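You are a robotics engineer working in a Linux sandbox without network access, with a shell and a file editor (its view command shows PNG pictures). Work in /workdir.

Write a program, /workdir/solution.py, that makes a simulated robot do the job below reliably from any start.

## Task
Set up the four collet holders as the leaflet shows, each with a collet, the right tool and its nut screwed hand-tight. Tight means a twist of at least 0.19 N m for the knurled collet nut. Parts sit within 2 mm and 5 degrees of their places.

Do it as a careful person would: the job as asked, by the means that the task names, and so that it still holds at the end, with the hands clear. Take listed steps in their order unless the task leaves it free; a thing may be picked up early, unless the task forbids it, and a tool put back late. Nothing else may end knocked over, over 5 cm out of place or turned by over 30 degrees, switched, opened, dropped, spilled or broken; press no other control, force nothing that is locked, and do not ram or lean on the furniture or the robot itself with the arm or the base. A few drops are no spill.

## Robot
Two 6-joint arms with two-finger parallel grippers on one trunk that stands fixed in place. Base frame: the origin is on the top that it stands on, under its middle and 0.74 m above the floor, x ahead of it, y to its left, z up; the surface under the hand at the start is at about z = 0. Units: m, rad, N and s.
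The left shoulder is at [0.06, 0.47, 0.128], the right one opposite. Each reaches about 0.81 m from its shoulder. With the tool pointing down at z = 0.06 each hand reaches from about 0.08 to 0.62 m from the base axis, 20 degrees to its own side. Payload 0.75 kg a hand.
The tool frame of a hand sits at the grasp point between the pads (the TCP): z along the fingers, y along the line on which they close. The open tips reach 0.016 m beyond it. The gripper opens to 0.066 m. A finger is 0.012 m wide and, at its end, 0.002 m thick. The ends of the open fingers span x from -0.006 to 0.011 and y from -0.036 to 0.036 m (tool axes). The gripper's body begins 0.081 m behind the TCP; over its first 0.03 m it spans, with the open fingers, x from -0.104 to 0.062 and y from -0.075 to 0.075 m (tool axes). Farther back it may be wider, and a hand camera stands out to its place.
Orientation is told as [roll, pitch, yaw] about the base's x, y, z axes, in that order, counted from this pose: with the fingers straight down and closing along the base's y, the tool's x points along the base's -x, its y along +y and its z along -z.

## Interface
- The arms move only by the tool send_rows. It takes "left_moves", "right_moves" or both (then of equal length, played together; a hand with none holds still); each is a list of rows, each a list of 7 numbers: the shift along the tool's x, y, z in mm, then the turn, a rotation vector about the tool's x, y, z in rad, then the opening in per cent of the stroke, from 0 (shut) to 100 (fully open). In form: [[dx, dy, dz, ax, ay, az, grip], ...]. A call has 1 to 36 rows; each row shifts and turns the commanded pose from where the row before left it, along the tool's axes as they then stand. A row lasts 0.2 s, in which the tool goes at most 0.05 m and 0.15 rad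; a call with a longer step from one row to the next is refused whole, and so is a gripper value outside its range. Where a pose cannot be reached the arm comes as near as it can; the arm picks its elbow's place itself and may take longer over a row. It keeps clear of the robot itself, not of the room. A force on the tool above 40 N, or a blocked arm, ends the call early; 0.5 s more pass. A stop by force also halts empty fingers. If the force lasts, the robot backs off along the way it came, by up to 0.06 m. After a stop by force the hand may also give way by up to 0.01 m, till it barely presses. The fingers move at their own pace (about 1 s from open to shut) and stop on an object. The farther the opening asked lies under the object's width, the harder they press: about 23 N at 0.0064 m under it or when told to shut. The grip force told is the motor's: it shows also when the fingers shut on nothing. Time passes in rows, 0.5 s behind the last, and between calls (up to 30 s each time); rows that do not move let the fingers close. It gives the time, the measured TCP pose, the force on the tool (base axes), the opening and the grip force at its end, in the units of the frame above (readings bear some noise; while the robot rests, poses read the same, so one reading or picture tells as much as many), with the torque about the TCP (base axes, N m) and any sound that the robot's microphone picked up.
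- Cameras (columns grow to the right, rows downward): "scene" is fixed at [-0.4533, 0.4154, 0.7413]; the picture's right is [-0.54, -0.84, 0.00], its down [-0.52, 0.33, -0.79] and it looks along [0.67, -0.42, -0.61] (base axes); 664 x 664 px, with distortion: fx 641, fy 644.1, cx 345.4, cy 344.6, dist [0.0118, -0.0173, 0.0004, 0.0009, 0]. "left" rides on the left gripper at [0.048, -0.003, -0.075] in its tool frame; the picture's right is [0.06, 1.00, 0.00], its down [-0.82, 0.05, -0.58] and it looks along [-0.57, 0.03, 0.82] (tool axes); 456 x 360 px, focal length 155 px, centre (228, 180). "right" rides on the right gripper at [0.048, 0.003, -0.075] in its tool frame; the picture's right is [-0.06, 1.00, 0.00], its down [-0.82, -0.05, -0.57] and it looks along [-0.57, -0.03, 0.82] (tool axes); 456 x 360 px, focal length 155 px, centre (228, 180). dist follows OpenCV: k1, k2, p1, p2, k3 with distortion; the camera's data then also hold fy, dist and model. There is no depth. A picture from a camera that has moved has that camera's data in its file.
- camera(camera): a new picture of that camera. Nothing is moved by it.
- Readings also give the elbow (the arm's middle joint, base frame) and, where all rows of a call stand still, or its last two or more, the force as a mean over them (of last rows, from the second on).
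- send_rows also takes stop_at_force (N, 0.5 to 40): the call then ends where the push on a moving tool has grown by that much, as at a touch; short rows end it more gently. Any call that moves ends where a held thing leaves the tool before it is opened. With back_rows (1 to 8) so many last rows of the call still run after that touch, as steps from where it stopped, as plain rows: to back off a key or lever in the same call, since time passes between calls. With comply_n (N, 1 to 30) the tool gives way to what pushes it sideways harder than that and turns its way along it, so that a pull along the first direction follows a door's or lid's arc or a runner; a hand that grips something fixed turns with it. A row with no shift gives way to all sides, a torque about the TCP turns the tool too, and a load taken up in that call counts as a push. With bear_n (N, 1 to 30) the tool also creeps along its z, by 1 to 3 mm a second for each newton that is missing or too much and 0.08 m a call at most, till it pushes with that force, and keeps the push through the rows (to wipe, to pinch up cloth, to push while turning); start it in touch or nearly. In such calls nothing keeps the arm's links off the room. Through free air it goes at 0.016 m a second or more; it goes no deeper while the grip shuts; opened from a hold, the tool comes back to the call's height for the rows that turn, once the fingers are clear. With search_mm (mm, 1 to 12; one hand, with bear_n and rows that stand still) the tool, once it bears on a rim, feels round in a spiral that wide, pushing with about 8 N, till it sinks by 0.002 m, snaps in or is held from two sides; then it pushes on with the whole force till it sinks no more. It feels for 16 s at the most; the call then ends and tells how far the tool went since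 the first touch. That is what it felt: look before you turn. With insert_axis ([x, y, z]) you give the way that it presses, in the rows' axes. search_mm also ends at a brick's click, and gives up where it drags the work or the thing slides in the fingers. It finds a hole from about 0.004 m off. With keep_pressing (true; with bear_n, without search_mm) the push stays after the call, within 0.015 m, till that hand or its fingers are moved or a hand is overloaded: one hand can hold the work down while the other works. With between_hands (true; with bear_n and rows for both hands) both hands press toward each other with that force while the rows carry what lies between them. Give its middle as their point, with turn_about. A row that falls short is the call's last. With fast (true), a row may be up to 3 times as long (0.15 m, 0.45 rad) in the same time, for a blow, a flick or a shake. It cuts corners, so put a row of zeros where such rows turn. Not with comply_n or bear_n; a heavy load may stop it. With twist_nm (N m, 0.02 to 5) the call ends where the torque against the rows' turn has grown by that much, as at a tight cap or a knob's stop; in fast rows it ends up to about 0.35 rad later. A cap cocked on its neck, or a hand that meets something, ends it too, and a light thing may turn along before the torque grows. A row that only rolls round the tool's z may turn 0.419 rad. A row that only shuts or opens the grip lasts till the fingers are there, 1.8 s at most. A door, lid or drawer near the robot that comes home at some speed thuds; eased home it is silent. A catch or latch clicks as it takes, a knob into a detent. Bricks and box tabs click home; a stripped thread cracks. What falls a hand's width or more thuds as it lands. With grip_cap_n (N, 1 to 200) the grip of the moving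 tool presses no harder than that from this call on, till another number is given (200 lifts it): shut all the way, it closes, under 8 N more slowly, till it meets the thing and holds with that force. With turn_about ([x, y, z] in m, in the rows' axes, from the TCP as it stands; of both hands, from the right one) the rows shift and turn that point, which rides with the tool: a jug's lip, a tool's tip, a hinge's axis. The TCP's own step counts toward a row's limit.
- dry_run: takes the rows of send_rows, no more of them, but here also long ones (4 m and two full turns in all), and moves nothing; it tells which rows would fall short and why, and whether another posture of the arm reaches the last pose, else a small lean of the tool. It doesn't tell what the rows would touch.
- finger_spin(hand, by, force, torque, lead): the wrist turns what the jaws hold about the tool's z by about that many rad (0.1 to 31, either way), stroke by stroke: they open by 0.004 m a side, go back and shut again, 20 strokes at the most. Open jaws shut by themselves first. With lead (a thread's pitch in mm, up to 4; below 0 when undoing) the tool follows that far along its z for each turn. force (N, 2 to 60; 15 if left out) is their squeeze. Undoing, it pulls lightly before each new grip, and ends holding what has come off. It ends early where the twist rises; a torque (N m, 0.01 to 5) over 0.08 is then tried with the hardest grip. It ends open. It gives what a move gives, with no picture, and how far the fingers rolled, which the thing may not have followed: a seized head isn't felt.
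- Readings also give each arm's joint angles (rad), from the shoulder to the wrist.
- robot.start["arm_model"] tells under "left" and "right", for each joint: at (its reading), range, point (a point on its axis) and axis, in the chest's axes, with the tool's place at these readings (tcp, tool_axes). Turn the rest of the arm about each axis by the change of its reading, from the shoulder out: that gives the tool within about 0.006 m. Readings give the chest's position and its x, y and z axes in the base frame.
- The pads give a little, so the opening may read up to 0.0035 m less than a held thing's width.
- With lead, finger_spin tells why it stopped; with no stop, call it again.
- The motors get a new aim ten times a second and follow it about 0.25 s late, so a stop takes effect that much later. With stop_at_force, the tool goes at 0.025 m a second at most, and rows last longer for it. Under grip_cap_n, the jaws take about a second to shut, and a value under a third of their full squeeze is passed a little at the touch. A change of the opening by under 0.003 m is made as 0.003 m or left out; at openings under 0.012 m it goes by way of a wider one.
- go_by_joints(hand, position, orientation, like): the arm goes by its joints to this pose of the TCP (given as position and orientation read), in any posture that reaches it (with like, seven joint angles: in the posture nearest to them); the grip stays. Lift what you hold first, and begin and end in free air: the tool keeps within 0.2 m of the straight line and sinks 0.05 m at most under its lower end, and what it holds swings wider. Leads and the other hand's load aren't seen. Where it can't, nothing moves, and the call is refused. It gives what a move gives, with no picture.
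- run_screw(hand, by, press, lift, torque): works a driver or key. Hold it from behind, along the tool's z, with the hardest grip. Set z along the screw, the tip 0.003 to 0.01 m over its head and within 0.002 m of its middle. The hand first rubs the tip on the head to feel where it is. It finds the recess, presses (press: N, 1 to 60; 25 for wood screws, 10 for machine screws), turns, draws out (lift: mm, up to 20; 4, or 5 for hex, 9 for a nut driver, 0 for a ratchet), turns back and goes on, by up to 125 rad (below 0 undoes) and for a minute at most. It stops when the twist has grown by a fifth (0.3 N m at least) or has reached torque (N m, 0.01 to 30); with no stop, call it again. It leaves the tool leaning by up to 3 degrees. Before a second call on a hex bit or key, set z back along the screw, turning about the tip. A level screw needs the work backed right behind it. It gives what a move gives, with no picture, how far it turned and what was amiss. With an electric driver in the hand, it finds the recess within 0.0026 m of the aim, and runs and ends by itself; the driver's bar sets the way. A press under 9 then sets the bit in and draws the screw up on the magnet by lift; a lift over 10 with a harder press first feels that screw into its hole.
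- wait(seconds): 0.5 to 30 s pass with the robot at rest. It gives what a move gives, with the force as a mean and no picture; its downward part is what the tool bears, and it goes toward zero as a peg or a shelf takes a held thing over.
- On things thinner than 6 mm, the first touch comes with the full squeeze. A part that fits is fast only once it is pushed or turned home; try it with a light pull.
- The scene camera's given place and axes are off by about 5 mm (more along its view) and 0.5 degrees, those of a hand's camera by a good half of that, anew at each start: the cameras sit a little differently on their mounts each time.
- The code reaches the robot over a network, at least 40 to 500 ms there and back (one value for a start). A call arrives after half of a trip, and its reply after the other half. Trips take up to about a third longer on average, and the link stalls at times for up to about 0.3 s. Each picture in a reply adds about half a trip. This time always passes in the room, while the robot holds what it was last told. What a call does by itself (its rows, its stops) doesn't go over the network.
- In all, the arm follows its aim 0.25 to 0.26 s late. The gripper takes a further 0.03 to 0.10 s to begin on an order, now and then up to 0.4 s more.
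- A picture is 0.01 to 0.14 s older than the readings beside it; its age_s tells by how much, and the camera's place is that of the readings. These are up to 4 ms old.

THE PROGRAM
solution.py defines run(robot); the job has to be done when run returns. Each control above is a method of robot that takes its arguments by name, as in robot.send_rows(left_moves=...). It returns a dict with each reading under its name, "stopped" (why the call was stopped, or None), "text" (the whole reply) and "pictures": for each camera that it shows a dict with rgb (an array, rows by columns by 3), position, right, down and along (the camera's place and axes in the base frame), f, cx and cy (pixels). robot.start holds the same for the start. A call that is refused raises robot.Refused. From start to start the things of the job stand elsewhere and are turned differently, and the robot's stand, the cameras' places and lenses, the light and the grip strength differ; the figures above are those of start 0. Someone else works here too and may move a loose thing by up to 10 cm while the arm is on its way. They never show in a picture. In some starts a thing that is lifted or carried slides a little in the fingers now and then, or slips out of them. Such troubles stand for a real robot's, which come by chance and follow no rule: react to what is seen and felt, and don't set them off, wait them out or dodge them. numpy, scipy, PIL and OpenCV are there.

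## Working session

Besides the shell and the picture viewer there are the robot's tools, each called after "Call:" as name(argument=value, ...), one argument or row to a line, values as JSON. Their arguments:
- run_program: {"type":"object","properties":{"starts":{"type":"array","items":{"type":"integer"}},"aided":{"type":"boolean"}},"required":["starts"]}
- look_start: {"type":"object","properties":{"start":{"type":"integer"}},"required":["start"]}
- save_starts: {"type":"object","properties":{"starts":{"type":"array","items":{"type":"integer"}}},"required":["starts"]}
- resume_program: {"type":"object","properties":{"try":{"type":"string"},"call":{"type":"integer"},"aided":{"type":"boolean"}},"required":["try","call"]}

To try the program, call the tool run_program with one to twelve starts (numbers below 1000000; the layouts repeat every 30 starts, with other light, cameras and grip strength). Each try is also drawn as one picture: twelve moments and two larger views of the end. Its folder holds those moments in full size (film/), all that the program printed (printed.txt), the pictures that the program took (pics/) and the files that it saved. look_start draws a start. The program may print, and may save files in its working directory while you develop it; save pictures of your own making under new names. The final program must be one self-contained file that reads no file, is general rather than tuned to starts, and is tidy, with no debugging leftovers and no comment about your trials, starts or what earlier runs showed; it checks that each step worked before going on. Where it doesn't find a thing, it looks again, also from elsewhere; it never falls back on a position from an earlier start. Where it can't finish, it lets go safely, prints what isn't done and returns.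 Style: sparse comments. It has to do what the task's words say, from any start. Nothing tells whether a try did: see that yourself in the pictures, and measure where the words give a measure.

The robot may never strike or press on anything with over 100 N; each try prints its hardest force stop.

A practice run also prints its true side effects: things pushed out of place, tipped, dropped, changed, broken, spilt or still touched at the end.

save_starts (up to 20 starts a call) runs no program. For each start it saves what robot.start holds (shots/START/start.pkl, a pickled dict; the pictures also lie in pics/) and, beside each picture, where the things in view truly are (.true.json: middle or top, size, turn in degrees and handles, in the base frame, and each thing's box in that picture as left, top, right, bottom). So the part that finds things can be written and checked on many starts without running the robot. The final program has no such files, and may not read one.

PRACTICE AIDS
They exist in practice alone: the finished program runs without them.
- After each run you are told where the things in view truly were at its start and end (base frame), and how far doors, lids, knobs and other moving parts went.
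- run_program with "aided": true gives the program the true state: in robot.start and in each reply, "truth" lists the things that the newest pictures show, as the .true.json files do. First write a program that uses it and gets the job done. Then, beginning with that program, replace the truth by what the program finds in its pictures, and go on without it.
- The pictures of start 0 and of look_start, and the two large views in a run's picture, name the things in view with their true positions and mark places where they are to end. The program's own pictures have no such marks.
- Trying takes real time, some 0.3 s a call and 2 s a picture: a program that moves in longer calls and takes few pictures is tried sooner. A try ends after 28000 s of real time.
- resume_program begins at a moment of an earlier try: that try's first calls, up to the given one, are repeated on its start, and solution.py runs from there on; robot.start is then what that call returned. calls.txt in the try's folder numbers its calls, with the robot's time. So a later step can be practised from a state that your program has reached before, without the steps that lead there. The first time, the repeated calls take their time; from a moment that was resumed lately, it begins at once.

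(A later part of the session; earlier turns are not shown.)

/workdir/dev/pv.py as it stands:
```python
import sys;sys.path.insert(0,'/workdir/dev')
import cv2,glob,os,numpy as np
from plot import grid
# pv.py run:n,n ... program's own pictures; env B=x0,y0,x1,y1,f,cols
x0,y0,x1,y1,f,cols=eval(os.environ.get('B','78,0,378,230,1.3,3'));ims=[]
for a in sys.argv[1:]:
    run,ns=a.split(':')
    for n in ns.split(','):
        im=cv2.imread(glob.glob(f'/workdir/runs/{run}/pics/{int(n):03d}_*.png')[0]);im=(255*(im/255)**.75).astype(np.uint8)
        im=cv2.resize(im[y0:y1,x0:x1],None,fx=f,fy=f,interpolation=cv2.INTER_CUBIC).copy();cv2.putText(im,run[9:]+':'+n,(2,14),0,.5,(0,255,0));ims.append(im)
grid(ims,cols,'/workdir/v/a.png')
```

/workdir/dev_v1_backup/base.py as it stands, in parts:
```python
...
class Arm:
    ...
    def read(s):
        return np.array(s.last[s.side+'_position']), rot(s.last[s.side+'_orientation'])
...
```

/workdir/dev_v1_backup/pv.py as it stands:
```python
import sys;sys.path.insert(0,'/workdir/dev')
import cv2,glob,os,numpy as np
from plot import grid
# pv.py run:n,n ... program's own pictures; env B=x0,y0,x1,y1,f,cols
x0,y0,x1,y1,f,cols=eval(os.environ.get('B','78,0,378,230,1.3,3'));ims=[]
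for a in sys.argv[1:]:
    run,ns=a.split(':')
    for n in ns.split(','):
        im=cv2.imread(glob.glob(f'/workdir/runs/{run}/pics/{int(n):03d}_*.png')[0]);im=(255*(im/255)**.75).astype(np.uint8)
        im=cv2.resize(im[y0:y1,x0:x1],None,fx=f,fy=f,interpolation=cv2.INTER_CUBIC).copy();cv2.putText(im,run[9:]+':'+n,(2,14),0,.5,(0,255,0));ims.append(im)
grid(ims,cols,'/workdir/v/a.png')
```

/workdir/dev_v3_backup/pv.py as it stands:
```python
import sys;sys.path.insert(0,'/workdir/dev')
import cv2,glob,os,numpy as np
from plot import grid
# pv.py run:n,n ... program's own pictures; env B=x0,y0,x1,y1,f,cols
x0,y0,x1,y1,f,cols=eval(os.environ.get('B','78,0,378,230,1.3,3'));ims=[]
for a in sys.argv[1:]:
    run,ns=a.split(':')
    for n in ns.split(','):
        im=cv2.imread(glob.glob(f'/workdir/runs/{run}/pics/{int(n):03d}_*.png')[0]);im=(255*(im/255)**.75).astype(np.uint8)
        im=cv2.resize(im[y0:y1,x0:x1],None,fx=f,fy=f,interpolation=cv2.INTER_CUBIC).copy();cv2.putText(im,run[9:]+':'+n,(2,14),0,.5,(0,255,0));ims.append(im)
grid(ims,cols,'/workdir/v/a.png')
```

Call:
run_program(
  starts=[1606,1637,1668,1703,1736,1769,1800,1832,1876,1894,1921,1969],
)

```text
start 1606: the program ran to its end; ended at 943 s after 788 calls; force stops 0; side effects: none; picture: runs/032_start1606/film.png
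truly, at the start (base frame, m): collet middle [0.153, 0.343, 0.027], turned -103.0 degrees; spot drill middle [0.417, -0.237, 0.043], turned -120.0 degrees; collet middle [0.248, 0.159, 0.017], turned 118.0 degrees; twist drill middle [0.343, -0.257, 0.05], turned -80.0 degrees; collet middle [0.312, 0.358, 0.017], turned 32.0 degrees; countersink middle [0.39, -0.284, 0.044], turned -40.0 degrees; collet middle [0.194, 0.279, 0.027], turned -52.0 degrees; reamer middle [0.37, -0.21, 0.048], turned 0.0 degrees; knurled collet nut middle [0.253, 0.091, 0.012], turned 79.0 degrees; knurled collet nut middle [0.187, 0.126, 0.012], turned 93.0 degrees; knurled collet nut middle [0.162, 0.044, 0.012], turned 150.0 degrees; knurled collet nut middle [0.19, -0.066, 0.012], turned 2.0 degrees; tool block middle [0.38, -0.247, 0.016], turned -120.0 degrees; collet block middle [0.174, 0.311, 0.01], turned -103.0 degrees
truly, at the end (base frame, m): collet middle [0.335, 0.09, 0.072], turned -58.0 degrees; spot drill middle [0.335, 0.17, 0.083], turned -166.0 degrees; collet middle [0.335, -0.07, 0.072], turned 148.0 degrees; twist drill middle [0.335, 0.09, 0.09], turned -80.0 degrees; collet middle [0.335, 0.17, 0.072], turned 51.0 degrees; countersink middle [0.335, 0.01, 0.084], turned -38.0 degrees; collet middle [0.335, 0.01, 0.072], turned -5.0 degrees; reamer middle [0.335, -0.07, 0.088], turned -30.0 degrees; knurled collet nut middle [0.335, 0.09, 0.08], turned -111.0 degrees; knurled collet nut middle [0.335, 0.17, 0.08], turned 137.0 degrees; knurled collet nut middle [0.335, 0.01, 0.08], turned 76.0 degrees; knurled collet nut middle [0.335, -0.07, 0.08], turned -22.0 degrees; collet block middle [0.174, 0.311, 0.01], turned -103.0 degrees; tool block middle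 [0.38, -0.247, 0.016], turned -120.0 degrees
All four holders are set up.

start 1637: the program ran to its end; ended at 806 s after 739 calls; force stops 0; side effects: none; picture: runs/032_start1637/film.png
truly, at the start (base frame, m): collet middle [0.195, 0.289, 0.027], turned -103.0 degrees; spot drill middle [0.192, -0.273, 0.043], turned -66.0 degrees; collet middle [0.193, 0.125, 0.017], turned -173.0 degrees; twist drill middle [0.165, -0.344, 0.05], turned -26.0 degrees; collet middle [0.42, 0.232, 0.017], turned 135.0 degrees; countersink middle [0.214, -0.322, 0.044], turned 14.0 degrees; collet middle [0.325, 0.213, 0.017], turned -89.0 degrees; reamer middle [0.143, -0.295, 0.048], turned 54.0 degrees; knurled collet nut middle [0.113, 0.037, 0.012], turned -166.0 degrees; knurled collet nut middle [0.184, 0.004, 0.012], turned -175.0 degrees; knurled collet nut middle [0.155, -0.093, 0.012], turned 39.0 degrees; knurled collet nut middle [0.124, -0.174, 0.012], turned -44.0 degrees; leaflet middle [0.471, -0.1, 0.133], turned -92.0 degrees; collet block middle [0.215, 0.257, 0.01], turned -103.0 degrees; tool block middle [0.179, -0.309, 0.016], turned -66.0 degrees
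truly, at the end (base frame, m): collet middle [0.285, 0.07, 0.072], turned -60.0 degrees; spot drill middle [0.285, 0.069, 0.083], turned 54.0 degrees; collet middle [0.285, -0.17, 0.072], turned 125.0 degrees; twist drill middle [0.285, -0.011, 0.09], turned -58.0 degrees; collet middle [0.285, -0.011, 0.072], turned 120.0 degrees; countersink middle [0.285, -0.09, 0.084], turned -16.0 degrees; collet middle [0.285, -0.09, 0.072], turned -75.0 degrees; reamer middle [0.285, -0.17, 0.088], turned 9.0 degrees; knurled collet nut middle [0.285, 0.07, 0.08], turned -97.0 degrees; knurled collet nut middle [0.285, -0.01, 0.08], turned -30.0 degrees; knurled collet nut middle [0.285, -0.09, 0.08], turned -16.0 degrees; knurled collet nut middle [0.285, -0.17, 0.08], turned -104.0 degrees; tool block middle [0.178, -0.31, 0.016], turned -66.0 degrees; collet block middle [0.215, 0.257, 0.01], turned -103.0 degrees; leaflet middle [0.471, -0.1, 0.133], turned -92.0 degrees
All four holders are set up.

start 1668: the program ran to its end; ended at 977 s after 766 calls; force stops 0; side effects: none; picture: runs/032_start1668/film.png
truly, at the start (base frame, m): collet middle [0.31, 0.329, 0.017], turned -138.0 degrees; spot drill middle [0.168, -0.249, 0.043], turned -98.0 degrees; collet middle [0.102, 0.133, 0.017], turned 22.0 degrees; twist drill middle [0.107, -0.295, 0.05], turned -58.0 degrees; collet middle [0.189, 0.318, 0.017], turned 52.0 degrees; countersink middle [0.161, -0.302, 0.044], turned -18.0 degrees; collet middle [0.345, 0.228, 0.017], turned -132.0 degrees; reamer middle [0.115, -0.241, 0.048], turned 22.0 degrees; knurled collet nut middle [0.203, 0.1, 0.012], turned -74.0 degrees; knurled collet nut middle [0.069, -0.085, 0.012],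 turned -111.0 degrees; knurled collet nut middle [0.201, -0.002, 0.012], turned 72.0 degrees; knurled collet nut middle [0.147, -0.079, 0.012], turned -122.0 degrees; collet block middle [0.25, 0.23, 0.01], turned -90.0 degrees; leaflet middle [0.485, 0.047, 0.133], turned -91.0 degrees; tool block middle [0.138, -0.272, 0.016], turned -98.0 degrees
truly, at the end (base frame, m): collet middle [0.285, 0.07, 0.072], turned -119.0 degrees; spot drill middle [0.285, 0.07, 0.083], turned -157.0 degrees; collet middle [0.284, -0.17, 0.072], turned -59.0 degrees; twist drill middle [0.285, -0.01, 0.09], turned -117.0 degrees; collet middle [0.285, -0.01, 0.072], turned 83.0 degrees; countersink middle [0.285, -0.09, 0.084], turned -33.0 degrees; collet middle [0.285, -0.09, 0.072], turned -151.0 degrees; reamer middle [0.284, -0.17, 0.088], turned -38.0 degrees; knurled collet nut middle [0.285, 0.07, 0.08], turned 125.0 degrees; knurled collet nut middle [0.285, -0.17, 0.08], turned 175.0 degrees; knurled collet nut middle [0.285, -0.01, 0.08], turned -145.0 degrees; knurled collet nut middle [0.285, -0.09, 0.08], turned -139.0 degrees; collet block middle [0.25, 0.23, 0.01], turned -90.0 degrees; tool block middle [0.138, -0.272, 0.016], turned -98.0 degrees
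All four holders are set up.

start 1703: the program ran to its end; ended at 1024 s after 769 calls; force stops 0; side effects: none; picture: runs/032_start1703/film.png
truly, at the start (base frame, m): collet middle [0.218, 0.318, 0.017], turned 33.0 degrees; spot drill middle [0.214, -0.153, 0.043], turned -89.0 degrees; collet middle [0.203, 0.229, 0.017], turned -178.0 degrees; twist drill middle [0.161, -0.208, 0.05], turned -49.0 degrees; collet middle [0.392, 0.351, 0.027], turned -20.0 degrees; countersink middle [0.215, -0.207, 0.044], turned -9.0 degrees; collet middle [0.423, 0.307, 0.027], turned -3.0 degrees; reamer middle [0.16, -0.154, 0.048], turned 31.0 degrees; knurled collet nut middle [0.188, 0.177, 0.012], turned 95.0 degrees; knurled collet nut middle [0.243, 0.053, 0.012], turned 24.0 degrees; knurled collet nut middle [0.26, -0.084, 0.012], turned -106.0 degrees; knurled collet nut middle [0.131, -0.077, 0.012], turned -106.0 degrees; collet block middle [0.386, 0.313, 0.01], turned -54.0 degrees; tool block middle [0.187, -0.18, 0.016], turned -89.0 degrees; leaflet middle [0.619, 0.139, 0.133], turned -88.0 degrees
truly, at the end (base frame, m): collet middle [0.335, 0.089, 0.072], turned 63.0 degrees; spot drill middle [0.335, 0.17, 0.083], turned -29.0 degrees; collet middle [0.335, -0.07, 0.072], turned -134.0 degrees; twist drill middle [0.335, 0.089, 0.09], turned -79.0 degrees; countersink middle [0.335, 0.01, 0.084], turned -38.0 degrees; collet middle [0.335, 0.01, 0.072], turned 12.0 degrees; reamer middle [0.335, -0.071, 0.088], turned -29.0 degrees; knurled collet nut middle [0.335, 0.17, 0.08], turned 144.0 degrees; knurled collet nut middle [0.335, 0.09, 0.08], turned 86.0 degrees; knurled collet nut middle [0.335, -0.07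, 0.08], turned 111.0 degrees; knurled collet nut middle [0.335, 0.01, 0.08], turned -38.0 degrees; collet block middle [0.386, 0.313, 0.01], turned -54.0 degrees; tool block middle [0.187, -0.18, 0.016], turned -89.0 degrees
All four holders are set up.

start 1736: the program ran to its end; ended at 900 s after 733 calls; force stops 0; side effects: none; picture: runs/032_start1736/film.png
truly, at the start (base frame, m): collet middle [0.335, 0.272, 0.027], turned -98.0 degrees; spot drill middle [0.254, -0.298, 0.043], turned -79.0 degrees; collet middle [0.327, 0.219, 0.027], turned -81.0 degrees; twist drill middle [0.211, -0.361, 0.05], turned -39.0 degrees; collet middle [0.218, 0.184, 0.017], turned 85.0 degrees; countersink middle [0.264, -0.351, 0.044], turned 1.0 degrees; collet middle [0.381, 0.211, 0.027], turned -47.0 degrees; reamer middle [0.201, -0.308, 0.048], turned 41.0 degrees; knurled collet nut middle [0.098, 0.107, 0.012], turned -31.0 degrees; knurled collet nut middle [0.208, 0.107, 0.012], turned -122.0 degrees; knurled collet nut middle [0.131, -0.106, 0.012], turned -27.0 degrees; knurled collet nut middle [0.197, -0.159, 0.012], turned -1.0 degrees; leaflet middle [0.449, -0.164, 0.133], turned -87.0 degrees; collet block middle [0.358, 0.241, 0.01], turned -98.0 degrees; tool block middle [0.232, -0.33, 0.016], turned -79.0 degrees
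truly, at the end (base frame, m): collet middle [0.285, 0.07, 0.072], turned -87.0 degrees; spot drill middle [0.285, 0.071, 0.083], turned -78.0 degrees; collet middle [0.285, -0.01, 0.072], turned -53.0 degrees; twist drill middle [0.285, -0.01, 0.09], turned -54.0 degrees; collet middle [0.285, -0.17, 0.072], turned 27.0 degrees; countersink middle [0.285, -0.09, 0.084], turned -15.0 degrees; collet middle [0.285, -0.091, 0.072], turned -25.0 degrees; reamer middle [0.285, -0.17, 0.088], turned -4.0 degrees; knurled collet nut middle [0.285, 0.07, 0.08], turned 6.0 degrees; knurled collet nut middle [0.285, -0.01, 0.08], turned -115.0 degrees; knurled collet nut middle [0.285, -0.09, 0.08], turned -96.0 degrees; knurled collet nut middle [0.285, -0.17, 0.08], turned -176.0 degrees; tool block middle [0.232, -0.33, 0.016], turned -79.0 degrees; collet block middle [0.358, 0.241, 0.01], turned -98.0 degrees; leaflet middle [0.449, -0.164, 0.133], turned -87.0 degrees
All four holders are set up.

start 1769: the program ran to its end; ended at 1001 s after 897 calls; force stops 0; side effects: none; picture: runs/032_start1769/film.png
truly, at the start (base frame, m): collet middle [0.083, 0.332, 0.017], turned -126.0 degrees; spot drill middle [0.389, -0.223, 0.043], turned -98.0 degrees; collet middle [0.128, 0.141, 0.017], turned -169.0 degrees; twist drill middle [0.328, -0.269, 0.05], turned -58.0 degrees; collet middle [0.184, 0.423, 0.017], turned -137.0 degrees; countersink middle [0.381, -0.277, 0.044], turned -18.0 degrees; collet middle [0.361, 0.227, 0.027], turned -38.0 degrees; reamer middle [0.335, -0.216, 0.048], turned 22.0 degrees; knurled collet nut middle [0.216, 0.221, 0.012], turned 3.0 degrees; knurled collet nut middle [0.169, 0.065, 0.012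], turned -169.0 degrees; knurled collet nut middle [0.196, -0.004, 0.012], turned -168.0 degrees; knurled collet nut middle [0.134, -0.16, 0.012], turned 107.0 degrees; collet block middle [0.334, 0.253, 0.01], turned -89.0 degrees; leaflet middle [0.554, 0.074, 0.133], turned -73.0 degrees; tool block middle [0.358, -0.246, 0.016], turned -98.0 degrees
truly, at the end (base frame, m): collet middle [0.286, 0.04, 0.072], turned -61.0 degrees; spot drill middle [0.285, 0.12, 0.083], turned -156.0 degrees; collet middle [0.285, -0.12, 0.072], turned 120.0 degrees; twist drill middle [0.285, 0.04, 0.09], turned -72.0 degrees; collet middle [0.285, 0.12, 0.072], turned -149.0 degrees; countersink middle [0.285, -0.04, 0.084], turned -33.0 degrees; collet middle [0.285, -0.04, 0.072], turned 27.0 degrees; reamer middle [0.285, -0.12, 0.088], turned -12.0 degrees; knurled collet nut middle [0.285, 0.12, 0.08], turned 93.0 degrees; knurled collet nut middle [0.285, 0.04, 0.08], turned -63.0 degrees; knurled collet nut middle [0.285, -0.04, 0.08], turned 71.0 degrees; knurled collet nut middle [0.285, -0.12, 0.08], turned 53.0 degrees; collet block middle [0.333, 0.253, 0.01], turned -89.0 degrees; tool block middle [0.358, -0.246, 0.016], turned -98.0 degrees
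T1: stopped in row 5 (left hand): the held thing left the tool; the commanded pose is now the measured one
T3: stopped in row 5 (right hand): the held thing left the tool; the commanded pose is now the measured one
All four holders are set up.

start 1800: the program ran to its end; ended at 887 s after 751 calls; force stops 0; side effects: none; picture: runs/032_start1800/film.png
truly, at the start (base frame, m): collet middle [0.176, 0.364, 0.027], turned -101.0 degrees; spot drill middle [0.307, -0.229, 0.043], turned -71.0 degrees; collet middle [0.121, 0.234, 0.017], turned -143.0 degrees; twist drill middle [0.274, -0.297, 0.05], turned -31.0 degrees; collet middle [0.364, 0.3, 0.017], turned -99.0 degrees; countersink middle [0.325, -0.28, 0.044], turned 9.0 degrees; collet middle [0.219, 0.301, 0.027], turned -50.0 degrees; reamer middle [0.256, -0.246, 0.048], turned 49.0 degrees; knurled collet nut middle [0.202, 0.113, 0.012], turned 52.0 degrees; knurled collet nut middle [0.12, 0.163, 0.012], turned 42.0 degrees; knurled collet nut middle [0.192, -0.033, 0.012], turned -76.0 degrees; knurled collet nut middle [0.093, -0.075, 0.012], turned -138.0 degrees; tool block middle [0.29, -0.263, 0.016], turned -71.0 degrees; collet block middle [0.197, 0.333, 0.01], turned -101.0 degrees; leaflet middle [0.536, 0.043, 0.133], turned -78.0 degrees
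truly, at the end (base frame, m): collet middle [0.285, 0.17, 0.072], turned -65.0 degrees; spot drill middle [0.285, 0.17, 0.083], turned -14.0 degrees; collet middle [0.285, -0.07, 0.072], turned -95.0 degrees; twist drill middle [0.285, 0.09, 0.09], turned -47.0 degrees; collet middle [0.285, 0.01, 0.072], turned -150.0 degrees; countersink middle [0.285, 0.01, 0.084], turned -6.0 degrees; collet middle [0.285, 0.09, 0.072], turned -22.0 degrees; reamer middle [0.285, -0.07, 0.088], turned 4.0 degrees; knurled collet nut middle [0.285, 0.09, 0.08], turned -109.0 degrees; knurled collet nut middle [0.285, 0.17, 0.08], turned 28.0 degrees; knurled collet nut middle [0.285, 0.01, 0.08], turned 21.0 degrees; knurled collet nut middle [0.285, -0.07, 0.08], turned 96.0 degrees; collet block middle [0.197, 0.333, 0.01], turned -101.0 degrees; tool block middle [0.29, -0.263, 0.016], turned -71.0 degrees
All four holders are set up.

start 1832: the program ran to its end; ended at 1025 s after 720 calls; force stops 0; side effects: none; picture: runs/032_start1832/film.png
truly, at the start (base frame, m): collet middle [0.323, 0.363, 0.027], turned -53.0 degrees; spot drill middle [0.287, -0.189, 0.043], turned -70.0 degrees; collet middle [0.179, 0.285, 0.017], turned -55.0 degrees; twist drill middle [0.255, -0.258, 0.05], turned -30.0 degrees; collet middle [0.367, 0.395, 0.027], turned -19.0 degrees; countersink middle [0.306, -0.239, 0.044], turned 10.0 degrees; collet middle [0.399, 0.352, 0.027], turned -2.0 degrees; reamer middle [0.236, -0.207, 0.048], turned 50.0 degrees; knurled collet nut middle [0.182, 0.131, 0.012], turned 85.0 degrees; knurled collet nut middle [0.07, 0.135, 0.012], turned 145.0 degrees; knurled collet nut middle [0.163, 0.037, 0.012],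 turned -26.0 degrees; knurled collet nut middle [0.107, -0.045, 0.012], turned -89.0 degrees; collet block middle [0.361, 0.357, 0.01], turned -53.0 degrees; tool block middle [0.271, -0.223, 0.016], turned -70.0 degrees
truly, at the end (base frame, m): collet middle [0.285, 0.09, 0.072], turned -57.0 degrees; spot drill middle [0.285, 0.17, 0.083], turned -10.0 degrees; collet middle [0.285, -0.071, 0.072], turned -30.0 degrees; twist drill middle [0.285, 0.09, 0.09], turned -30.0 degrees; countersink middle [0.285, 0.01, 0.084], turned -19.0 degrees; collet middle [0.286, 0.01, 0.072], turned 0.0 degrees; reamer middle [0.285, -0.07, 0.088], turned 5.0 degrees; knurled collet nut middle [0.285, 0.09, 0.08], turned 154.0 degrees; knurled collet nut middle [0.285, 0.17, 0.08], turned -147.0 degrees; knurled collet nut middle [0.285, 0.01, 0.08], turned 41.0 degrees; knurled collet nut middle [0.285, -0.07, 0.08], turned -156.0 degrees; collet block middle [0.361, 0.357, 0.01], turned -53.0 degrees; tool block middle [0.271, -0.223, 0.016], turned -70.0 degrees
All four holders are set up.

start 1876: the program ran to its end; ended at 972 s after 780 calls; force stops 0; side effects: none; picture: runs/032_start1876/film.png
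truly, at the start (base frame, m): collet middle [0.153, 0.343, 0.027], turned -103.0 degrees; spot drill middle [0.417, -0.237, 0.043], turned -120.0 degrees; collet middle [0.248, 0.159, 0.017], turned 118.0 degrees; twist drill middle [0.343, -0.257, 0.05], turned -80.0 degrees; collet middle [0.312, 0.358, 0.017], turned 32.0 degrees; countersink middle [0.39, -0.284, 0.044], turned -40.0 degrees; collet middle [0.194, 0.279, 0.027], turned -52.0 degrees; reamer middle [0.37, -0.21, 0.048], turned 0.0 degrees; knurled collet nut middle [0.253, 0.091, 0.012], turned 79.0 degrees; knurled collet nut middle [0.187, 0.126, 0.012], turned 93.0 degrees; knurled collet nut middle [0.162, 0.044, 0.012], turned 150.0 degrees; knurled collet nut middle [0.19, -0.066, 0.012], turned 2.0 degrees; tool block middle [0.38, -0.247, 0.016], turned -120.0 degrees; collet block middle [0.174, 0.311, 0.01], turned -103.0 degrees
truly, at the end (base frame, m): collet middle [0.335, 0.09, 0.072], turned -61.0 degrees; spot drill middle [0.335, 0.17, 0.083], turned -166.0 degrees; collet middle [0.336, -0.07, 0.072], turned 148.0 degrees; twist drill middle [0.335, 0.09, 0.09], turned -81.0 degrees; countersink middle [0.335, 0.01, 0.084], turned -36.0 degrees; collet middle [0.335, 0.01, 0.072], turned -3.0 degrees; reamer middle [0.335, -0.07, 0.088], turned -30.0 degrees; knurled collet nut middle [0.335, 0.09, 0.08], turned -170.0 degrees; knurled collet nut middle [0.335, 0.17, 0.08], turned 83.0 degrees; knurled collet nut middle [0.335, 0.01, 0.08], turned 126.0 degrees; knurled collet nut middle [0.335, -0.07, 0.08], turned -22.0 degrees; collet block middle [0.174, 0.312, 0.01], turned -103.0 degrees; tool block middle [0.379, -0.247, 0.016], turned -120.0 degrees
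All four holders are set up.

start 1894: the program ran to its end; ended at 927 s after 800 calls; force stops 0; side effects: none; picture: runs/032_start1894/film.png
truly, at the start (base frame, m): collet middle [0.266, 0.348, 0.017], turned -157.0 degrees; spot drill middle [0.153, -0.188, 0.043], turned -64.0 degrees; collet middle [0.139, 0.203, 0.017], turned -150.0 degrees; twist drill middle [0.128, -0.26, 0.05], turned -24.0 degrees; collet middle [0.341, 0.377, 0.017], turned -46.0 degrees; countersink middle [0.176, -0.236, 0.044], turned 16.0 degrees; collet middle [0.431, 0.294, 0.017], turned 92.0 degrees; reamer middle [0.104, -0.212, 0.048], turned 56.0 degrees; knurled collet nut middle [0.137, 0.13, 0.012], turned -173.0 degrees; knurled collet nut middle [0.204, 0.108, 0.012], turned -169.0 degrees; knurled collet nut middle [0.113, 0.047, 0.012], turned 1.0 degrees; knurled collet nut middle [0.072, -0.076, 0.012], turned 94.0 degrees; leaflet middle [0.51, 0.029, 0.133], turned -100.0 degrees; collet block middle [0.205, 0.335, 0.01], turned -85.0 degrees; tool block middle [0.14, -0.224, 0.016], turned -64.0 degrees
truly, at the end (base frame, m): collet middle [0.285, 0.09, 0.072], turned 5.0 degrees; spot drill middle [0.285, 0.169, 0.083], turned 12.0 degrees; collet middle [0.285, -0.071, 0.072], turned -121.0 degrees; twist drill middle [0.285, 0.09, 0.09], turned -54.0 degrees; collet middle [0.285, 0.17, 0.072], turned -47.0 degrees; countersink middle [0.285, 0.01, 0.084], turned -29.0 degrees; collet middle [0.285, 0.009, 0.072], turned 30.0 degrees; reamer middle [0.285, -0.07, 0.088], turned -2.0 degrees; knurled collet nut middle [0.285, 0.17, 0.08], turned -129.0 degrees; knurled collet nut middle [0.285, 0.09, 0.08], turned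 -57.0 degrees; knurled collet nut middle [0.285, 0.01, 0.08], turned 68.0 degrees; knurled collet nut middle [0.285, -0.07, 0.08], turned 56.0 degrees; collet block middle [0.205, 0.335, 0.01], turned -85.0 degrees; tool block middle [0.14, -0.224, 0.016], turned -64.0 degrees
T4: the arm fell short
All four holders are set up.

start 1921: the program ran to its end; ended at 882 s after 791 calls; force stops 0; side effects: none; picture: runs/032_start1921/film.png
truly, at the start (base frame, m): collet middle [0.139, 0.319, 0.027], turned -62.0 degrees; spot drill middle [0.192, -0.245, 0.043], turned -99.0 degrees; collet middle [0.279, 0.241, 0.017], turned -35.0 degrees; twist drill middle [0.13, -0.289, 0.05], turned -59.0 degrees; collet middle [0.186, 0.193, 0.017], turned 121.0 degrees; countersink middle [0.184, -0.298, 0.044], turned -19.0 degrees; collet middle [0.264, 0.173, 0.017], turned -84.0 degrees; reamer middle [0.139, -0.236, 0.048], turned 21.0 degrees; knurled collet nut middle [0.152, 0.085, 0.012], turned 177.0 degrees; knurled collet nut middle [0.056, 0.099, 0.012], turned -91.0 degrees; knurled collet nut middle [0.155, -0.039, 0.012], turned -17.0 degrees; knurled collet nut middle [-0.028, -0.103, 0.012], turned -78.0 degrees; collet block middle [0.176, 0.308, 0.01], turned -62.0 degrees; tool block middle [0.161, -0.267, 0.016], turned -99.0 degrees; leaflet middle [0.492, -0.101, 0.133], turned -100.0 degrees
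truly, at the end (base frame, m): collet middle [0.235, 0.12, 0.072], turned -15.0 degrees; spot drill middle [0.235, 0.12, 0.083], turned -167.0 degrees; collet middle [0.236, 0.04, 0.072], turned -1.0 degrees; twist drill middle [0.235, 0.04, 0.09], turned -105.0 degrees; collet middle [0.235, -0.04, 0.072], turned 165.0 degrees; countersink middle [0.235, -0.04, 0.084], turned -37.0 degrees; collet middle [0.235, -0.121, 0.072], turned -29.0 degrees; reamer middle [0.235, -0.12, 0.088], turned -40.0 degrees; knurled collet nut middle [0.235, 0.04, 0.08], turned -22.0 degrees; knurled collet nut middle [0.235, 0.12, 0.08], turned -28.0 degrees; knurled collet nut middle [0.235, -0.04, 0.08], turned 139.0 degrees; knurled collet nut middle [0.235, -0.12, 0.08], turned -125.0 degrees; collet block middle [0.176, 0.308, 0.01], turned -62.0 degrees; tool block middle [0.16, -0.268, 0.016], turned -98.0 degrees
All four holders are set up.

start 1969: the program ran to its end; ended at 853 s after 748 calls; force stops 0; side effects: none; picture: runs/032_start1969/film.png
truly, at the start (base frame, m): collet middle [0.236, 0.311, 0.027], turned -94.0 degrees; spot drill middle [0.288, -0.25, 0.043], turned -103.0 degrees; collet middle [0.05, 0.152, 0.017], turned -77.0 degrees; twist drill middle [0.223, -0.291, 0.05], turned -63.0 degrees; collet middle [0.457, 0.236, 0.017], turned -8.0 degrees; countersink middle [0.275, -0.303, 0.044], turned -23.0 degrees; collet middle [0.287, 0.254, 0.027], turned -43.0 degrees; reamer middle [0.235, -0.238, 0.048], turned 17.0 degrees; knurled collet nut middle [0.11, 0.05, 0.012], turned -65.0 degrees; knurled collet nut middle [0.197, 0.117, 0.012], turned -168.0 degrees; knurled collet nut middle [0.136, -0.036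, 0.012], turned 60.0 degrees; knurled collet nut middle [0.014, -0.095, 0.012], turned 160.0 degrees; leaflet middle [0.467, -0.032, 0.133], turned -101.0 degrees; collet block middle [0.261, 0.282, 0.01], turned -94.0 degrees; tool block middle [0.255, -0.27, 0.016], turned -103.0 degrees
truly, at the end (base frame, m): collet middle [0.285, 0.12, 0.072], turned -60.0 degrees; spot drill middle [0.285, 0.12, 0.083], turned -179.0 degrees; collet middle [0.285, -0.12, 0.072], turned -150.0 degrees; twist drill middle [0.285, 0.04, 0.09], turned -90.0 degrees; collet middle [0.285, -0.04, 0.072], turned 32.0 degrees; countersink middle [0.285, -0.04, 0.084], turned -39.0 degrees; collet middle [0.285, 0.04, 0.072], turned -9.0 degrees; reamer middle [0.285, -0.12, 0.088], turned -28.0 degrees; knurled collet nut middle [0.285, 0.04, 0.08], turned 18.0 degrees; knurled collet nut middle [0.285, 0.12, 0.08], turned -12.0 degrees; knurled collet nut middle [0.285, -0.04, 0.08], turned -35.0 degrees; knurled collet nut middle [0.285, -0.12, 0.08], turned 94.0 degrees; collet block middle [0.261, 0.282, 0.01], turned -94.0 degrees; tool block middle [0.255, -0.27, 0.016], turned -103.0 degrees
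All four holders are set up.
```

```bash
cd /workdir && cmp solution.py dev/final_v4.py && echo same; for s in 1703 1832 1876 1894; do ls runs/032_start$s/pics | grep png | sed 's/_left.png/l/g;s/_right.png/r/g' | sort -n | tail -48 | tr '\n' ' '; echo; done
```

```text
same
317r 351l 355l 360l 367l 369l 372l 376l 409r 411r 413r 418r 420r 423r 428r 459l 461l 463l 465l 467l 471l 473l 529l 536l 538l 540l 546l 548l 551l 556l 626l 634l 637l 639l 641l 643l 646l 651l 705l 717r 719r 722r 724r 726r 730r 733r 755r 825r 
313r 316r 350r 353r 355r 358r 360r 364r 368r 400r 402r 404r 409r 411r 414r 420r 449l 451l 453l 458l 460l 463l 469l 521l 528l 530l 532l 539l 541l 544l 546l 606l 613l 616l 618l 626l 628l 631l 633l 690l 699r 701r 703r 705r 707r 710r 712r 773r 
316r 352r 355r 357r 361r 363r 366r 373r 409r 411r 414r 418r 420r 423r 430r 461l 463l 465l 470l 472l 475l 477l 536l 545l 547l 549l 557l 559l 563l 565l 582l 634l 641l 643l 645l 653l 655l 658l 661l 729l 739r 741r 744r 750r 752r 755r 757r 835r 
404r 406r 409r 412r 442l 444l 446l 448l 450l 453l 455l 521l 530l 533l 536l 540l 542l 547l 549l 566l 610l 617l 620l 622l 626l 628l 631l 635l 704l 714r 721r 728r 738l 741l 744l 747l 752r 755r 758r 761r 774r 776r 778r 780r 782r 785r 789r 852r 
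```

```bash
cd /workdir && B=78,0,378,230,1.1,3 python3 dev/pv.py 032_start1703:376 032_start1832:364 032_start1876:366 032_start1894:714,721,728
```

```text
(no output)
```

View /workdir/v/a.png

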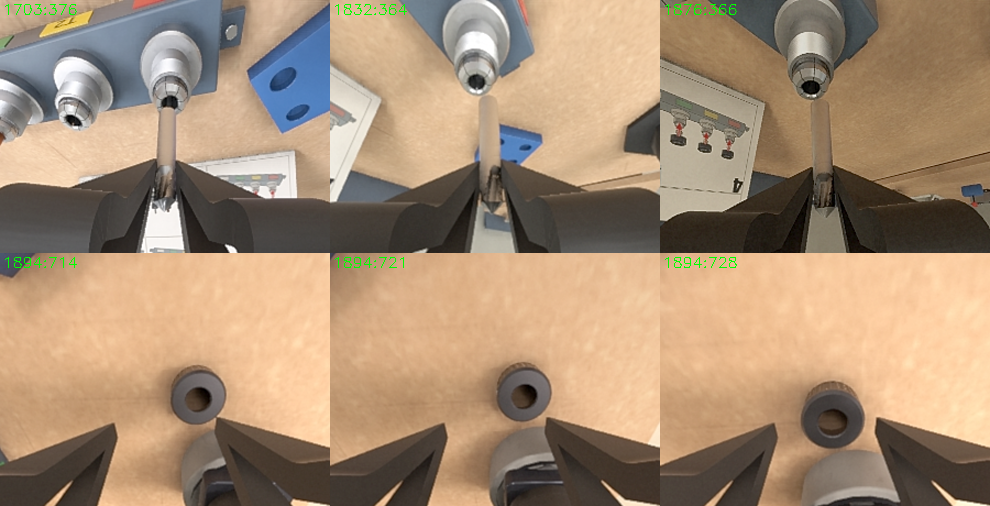

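```bash
cd /workdir; cmp solution.py dev/final_v4.py && python3 -c "import ast;ast.parse(open('solution.py').read());print('parses')"; wc -l solution.py; echo "-- file access / debug / truth:"; grep -nE "(^|[^_a-z])open\(|pickle|imread|imwrite|np\.load|truth|#DEV|time\.sleep" solution.py; echo "-- prints:"; grep -n "print(" solution.py; echo "-- comments:"; grep -nE "#" solution.py | grep -v -- "-----" | sed 's/^\([0-9]*\):.*# /\1: /' ; echo "-- force stops in last 36:"; ls -d runs/03[0-2]_start* | wc -l; grep -h -v "All four" runs/03[0-2]_start*/printed.txt | cut -c1-90 | sort | uniq -c
```

```text
parses
1988 solution.py
-- file access / debug / truth:
-- prints:
1904:                print(f"T{index + 1}: {trouble}")
1952:            print(f"T{index + 1}: {trouble}")
1966:                    print(f"T{index + 1}: {trouble}")
1975:                print(f"Not done: T{index + 1} lacks its {', '.join(left)}.")
1977:                print(f"Not done: the nut of T{index + 1} is not known to be tight.")
1979:            print("All four holders are set up.")
1987:        print(f"Stopped: {trouble}")
-- comments:
18: half width, half length, height
23: heights
26: behind the rack
28: A part's frame is at the middle of its foot. profile: (radius, height) in mm; hold: where it is gripped;
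29: seat: the height of its foot in a holder; taper: how much it slopes when it lies; colour: relative to the bench.
38: for T1 to T4
41: only the blocks are colder in colour
44: how the outer side of an edge differs
134: An outline has a row for each sample: point (3), tangent (3), weight, contrast.
135: Tangents run anticlockwise as seen, so that the outer side is on their right.
245: A finger's inner face (two corners on its far edge, one at the near tip) and its outer edge.
433: Expected errors of an arm: joint zeros, foot, link lengths, hand's offset and turn, what is left at one place.
611: bright flanks mirror the bench
710: where parts are held, in the hand's frame
711: half of each joint's dead band
712: how much each joint is spared in small moves
739: a straight wrist cannot follow
931: the wrist gives up its twist as the fingers open
1056: of the arms
1057: the arms avoid it themselves
1065: by a hand, so that it lies flat and free
1132: parts once taken up, and those that another look did not bear out
1310: held: the part's pose in the hand, or None if it is shoved; take, put: the hand's poses at the two ends;
1311: stop: the part's posture if it does not go on to a holder.
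1374: hand poses at which a step went wrong
1553: x, y, z, yaw and lean of the left hand; the right one mirrors them.
1688: twists as read, which holds up to 0.13 N m of the wrist's own friction
1813: shut tips could catch in a bore as they open
-- force stops in last 36:
36
      2 T1: stopped in row 5 (left hand): the held thing left the tool; the commanded pose is now 
      1 T1: the silver spot drill does not sit in T1
      1 T2: stopped in row 6 (left hand): the held thing left the tool; the commanded pose is now 
      1 T3: stopped in row 5 (right hand): the held thing left the tool; the commanded pose is now
      2 T4: the arm fell short
      1 T4: the collet is not where it was
```

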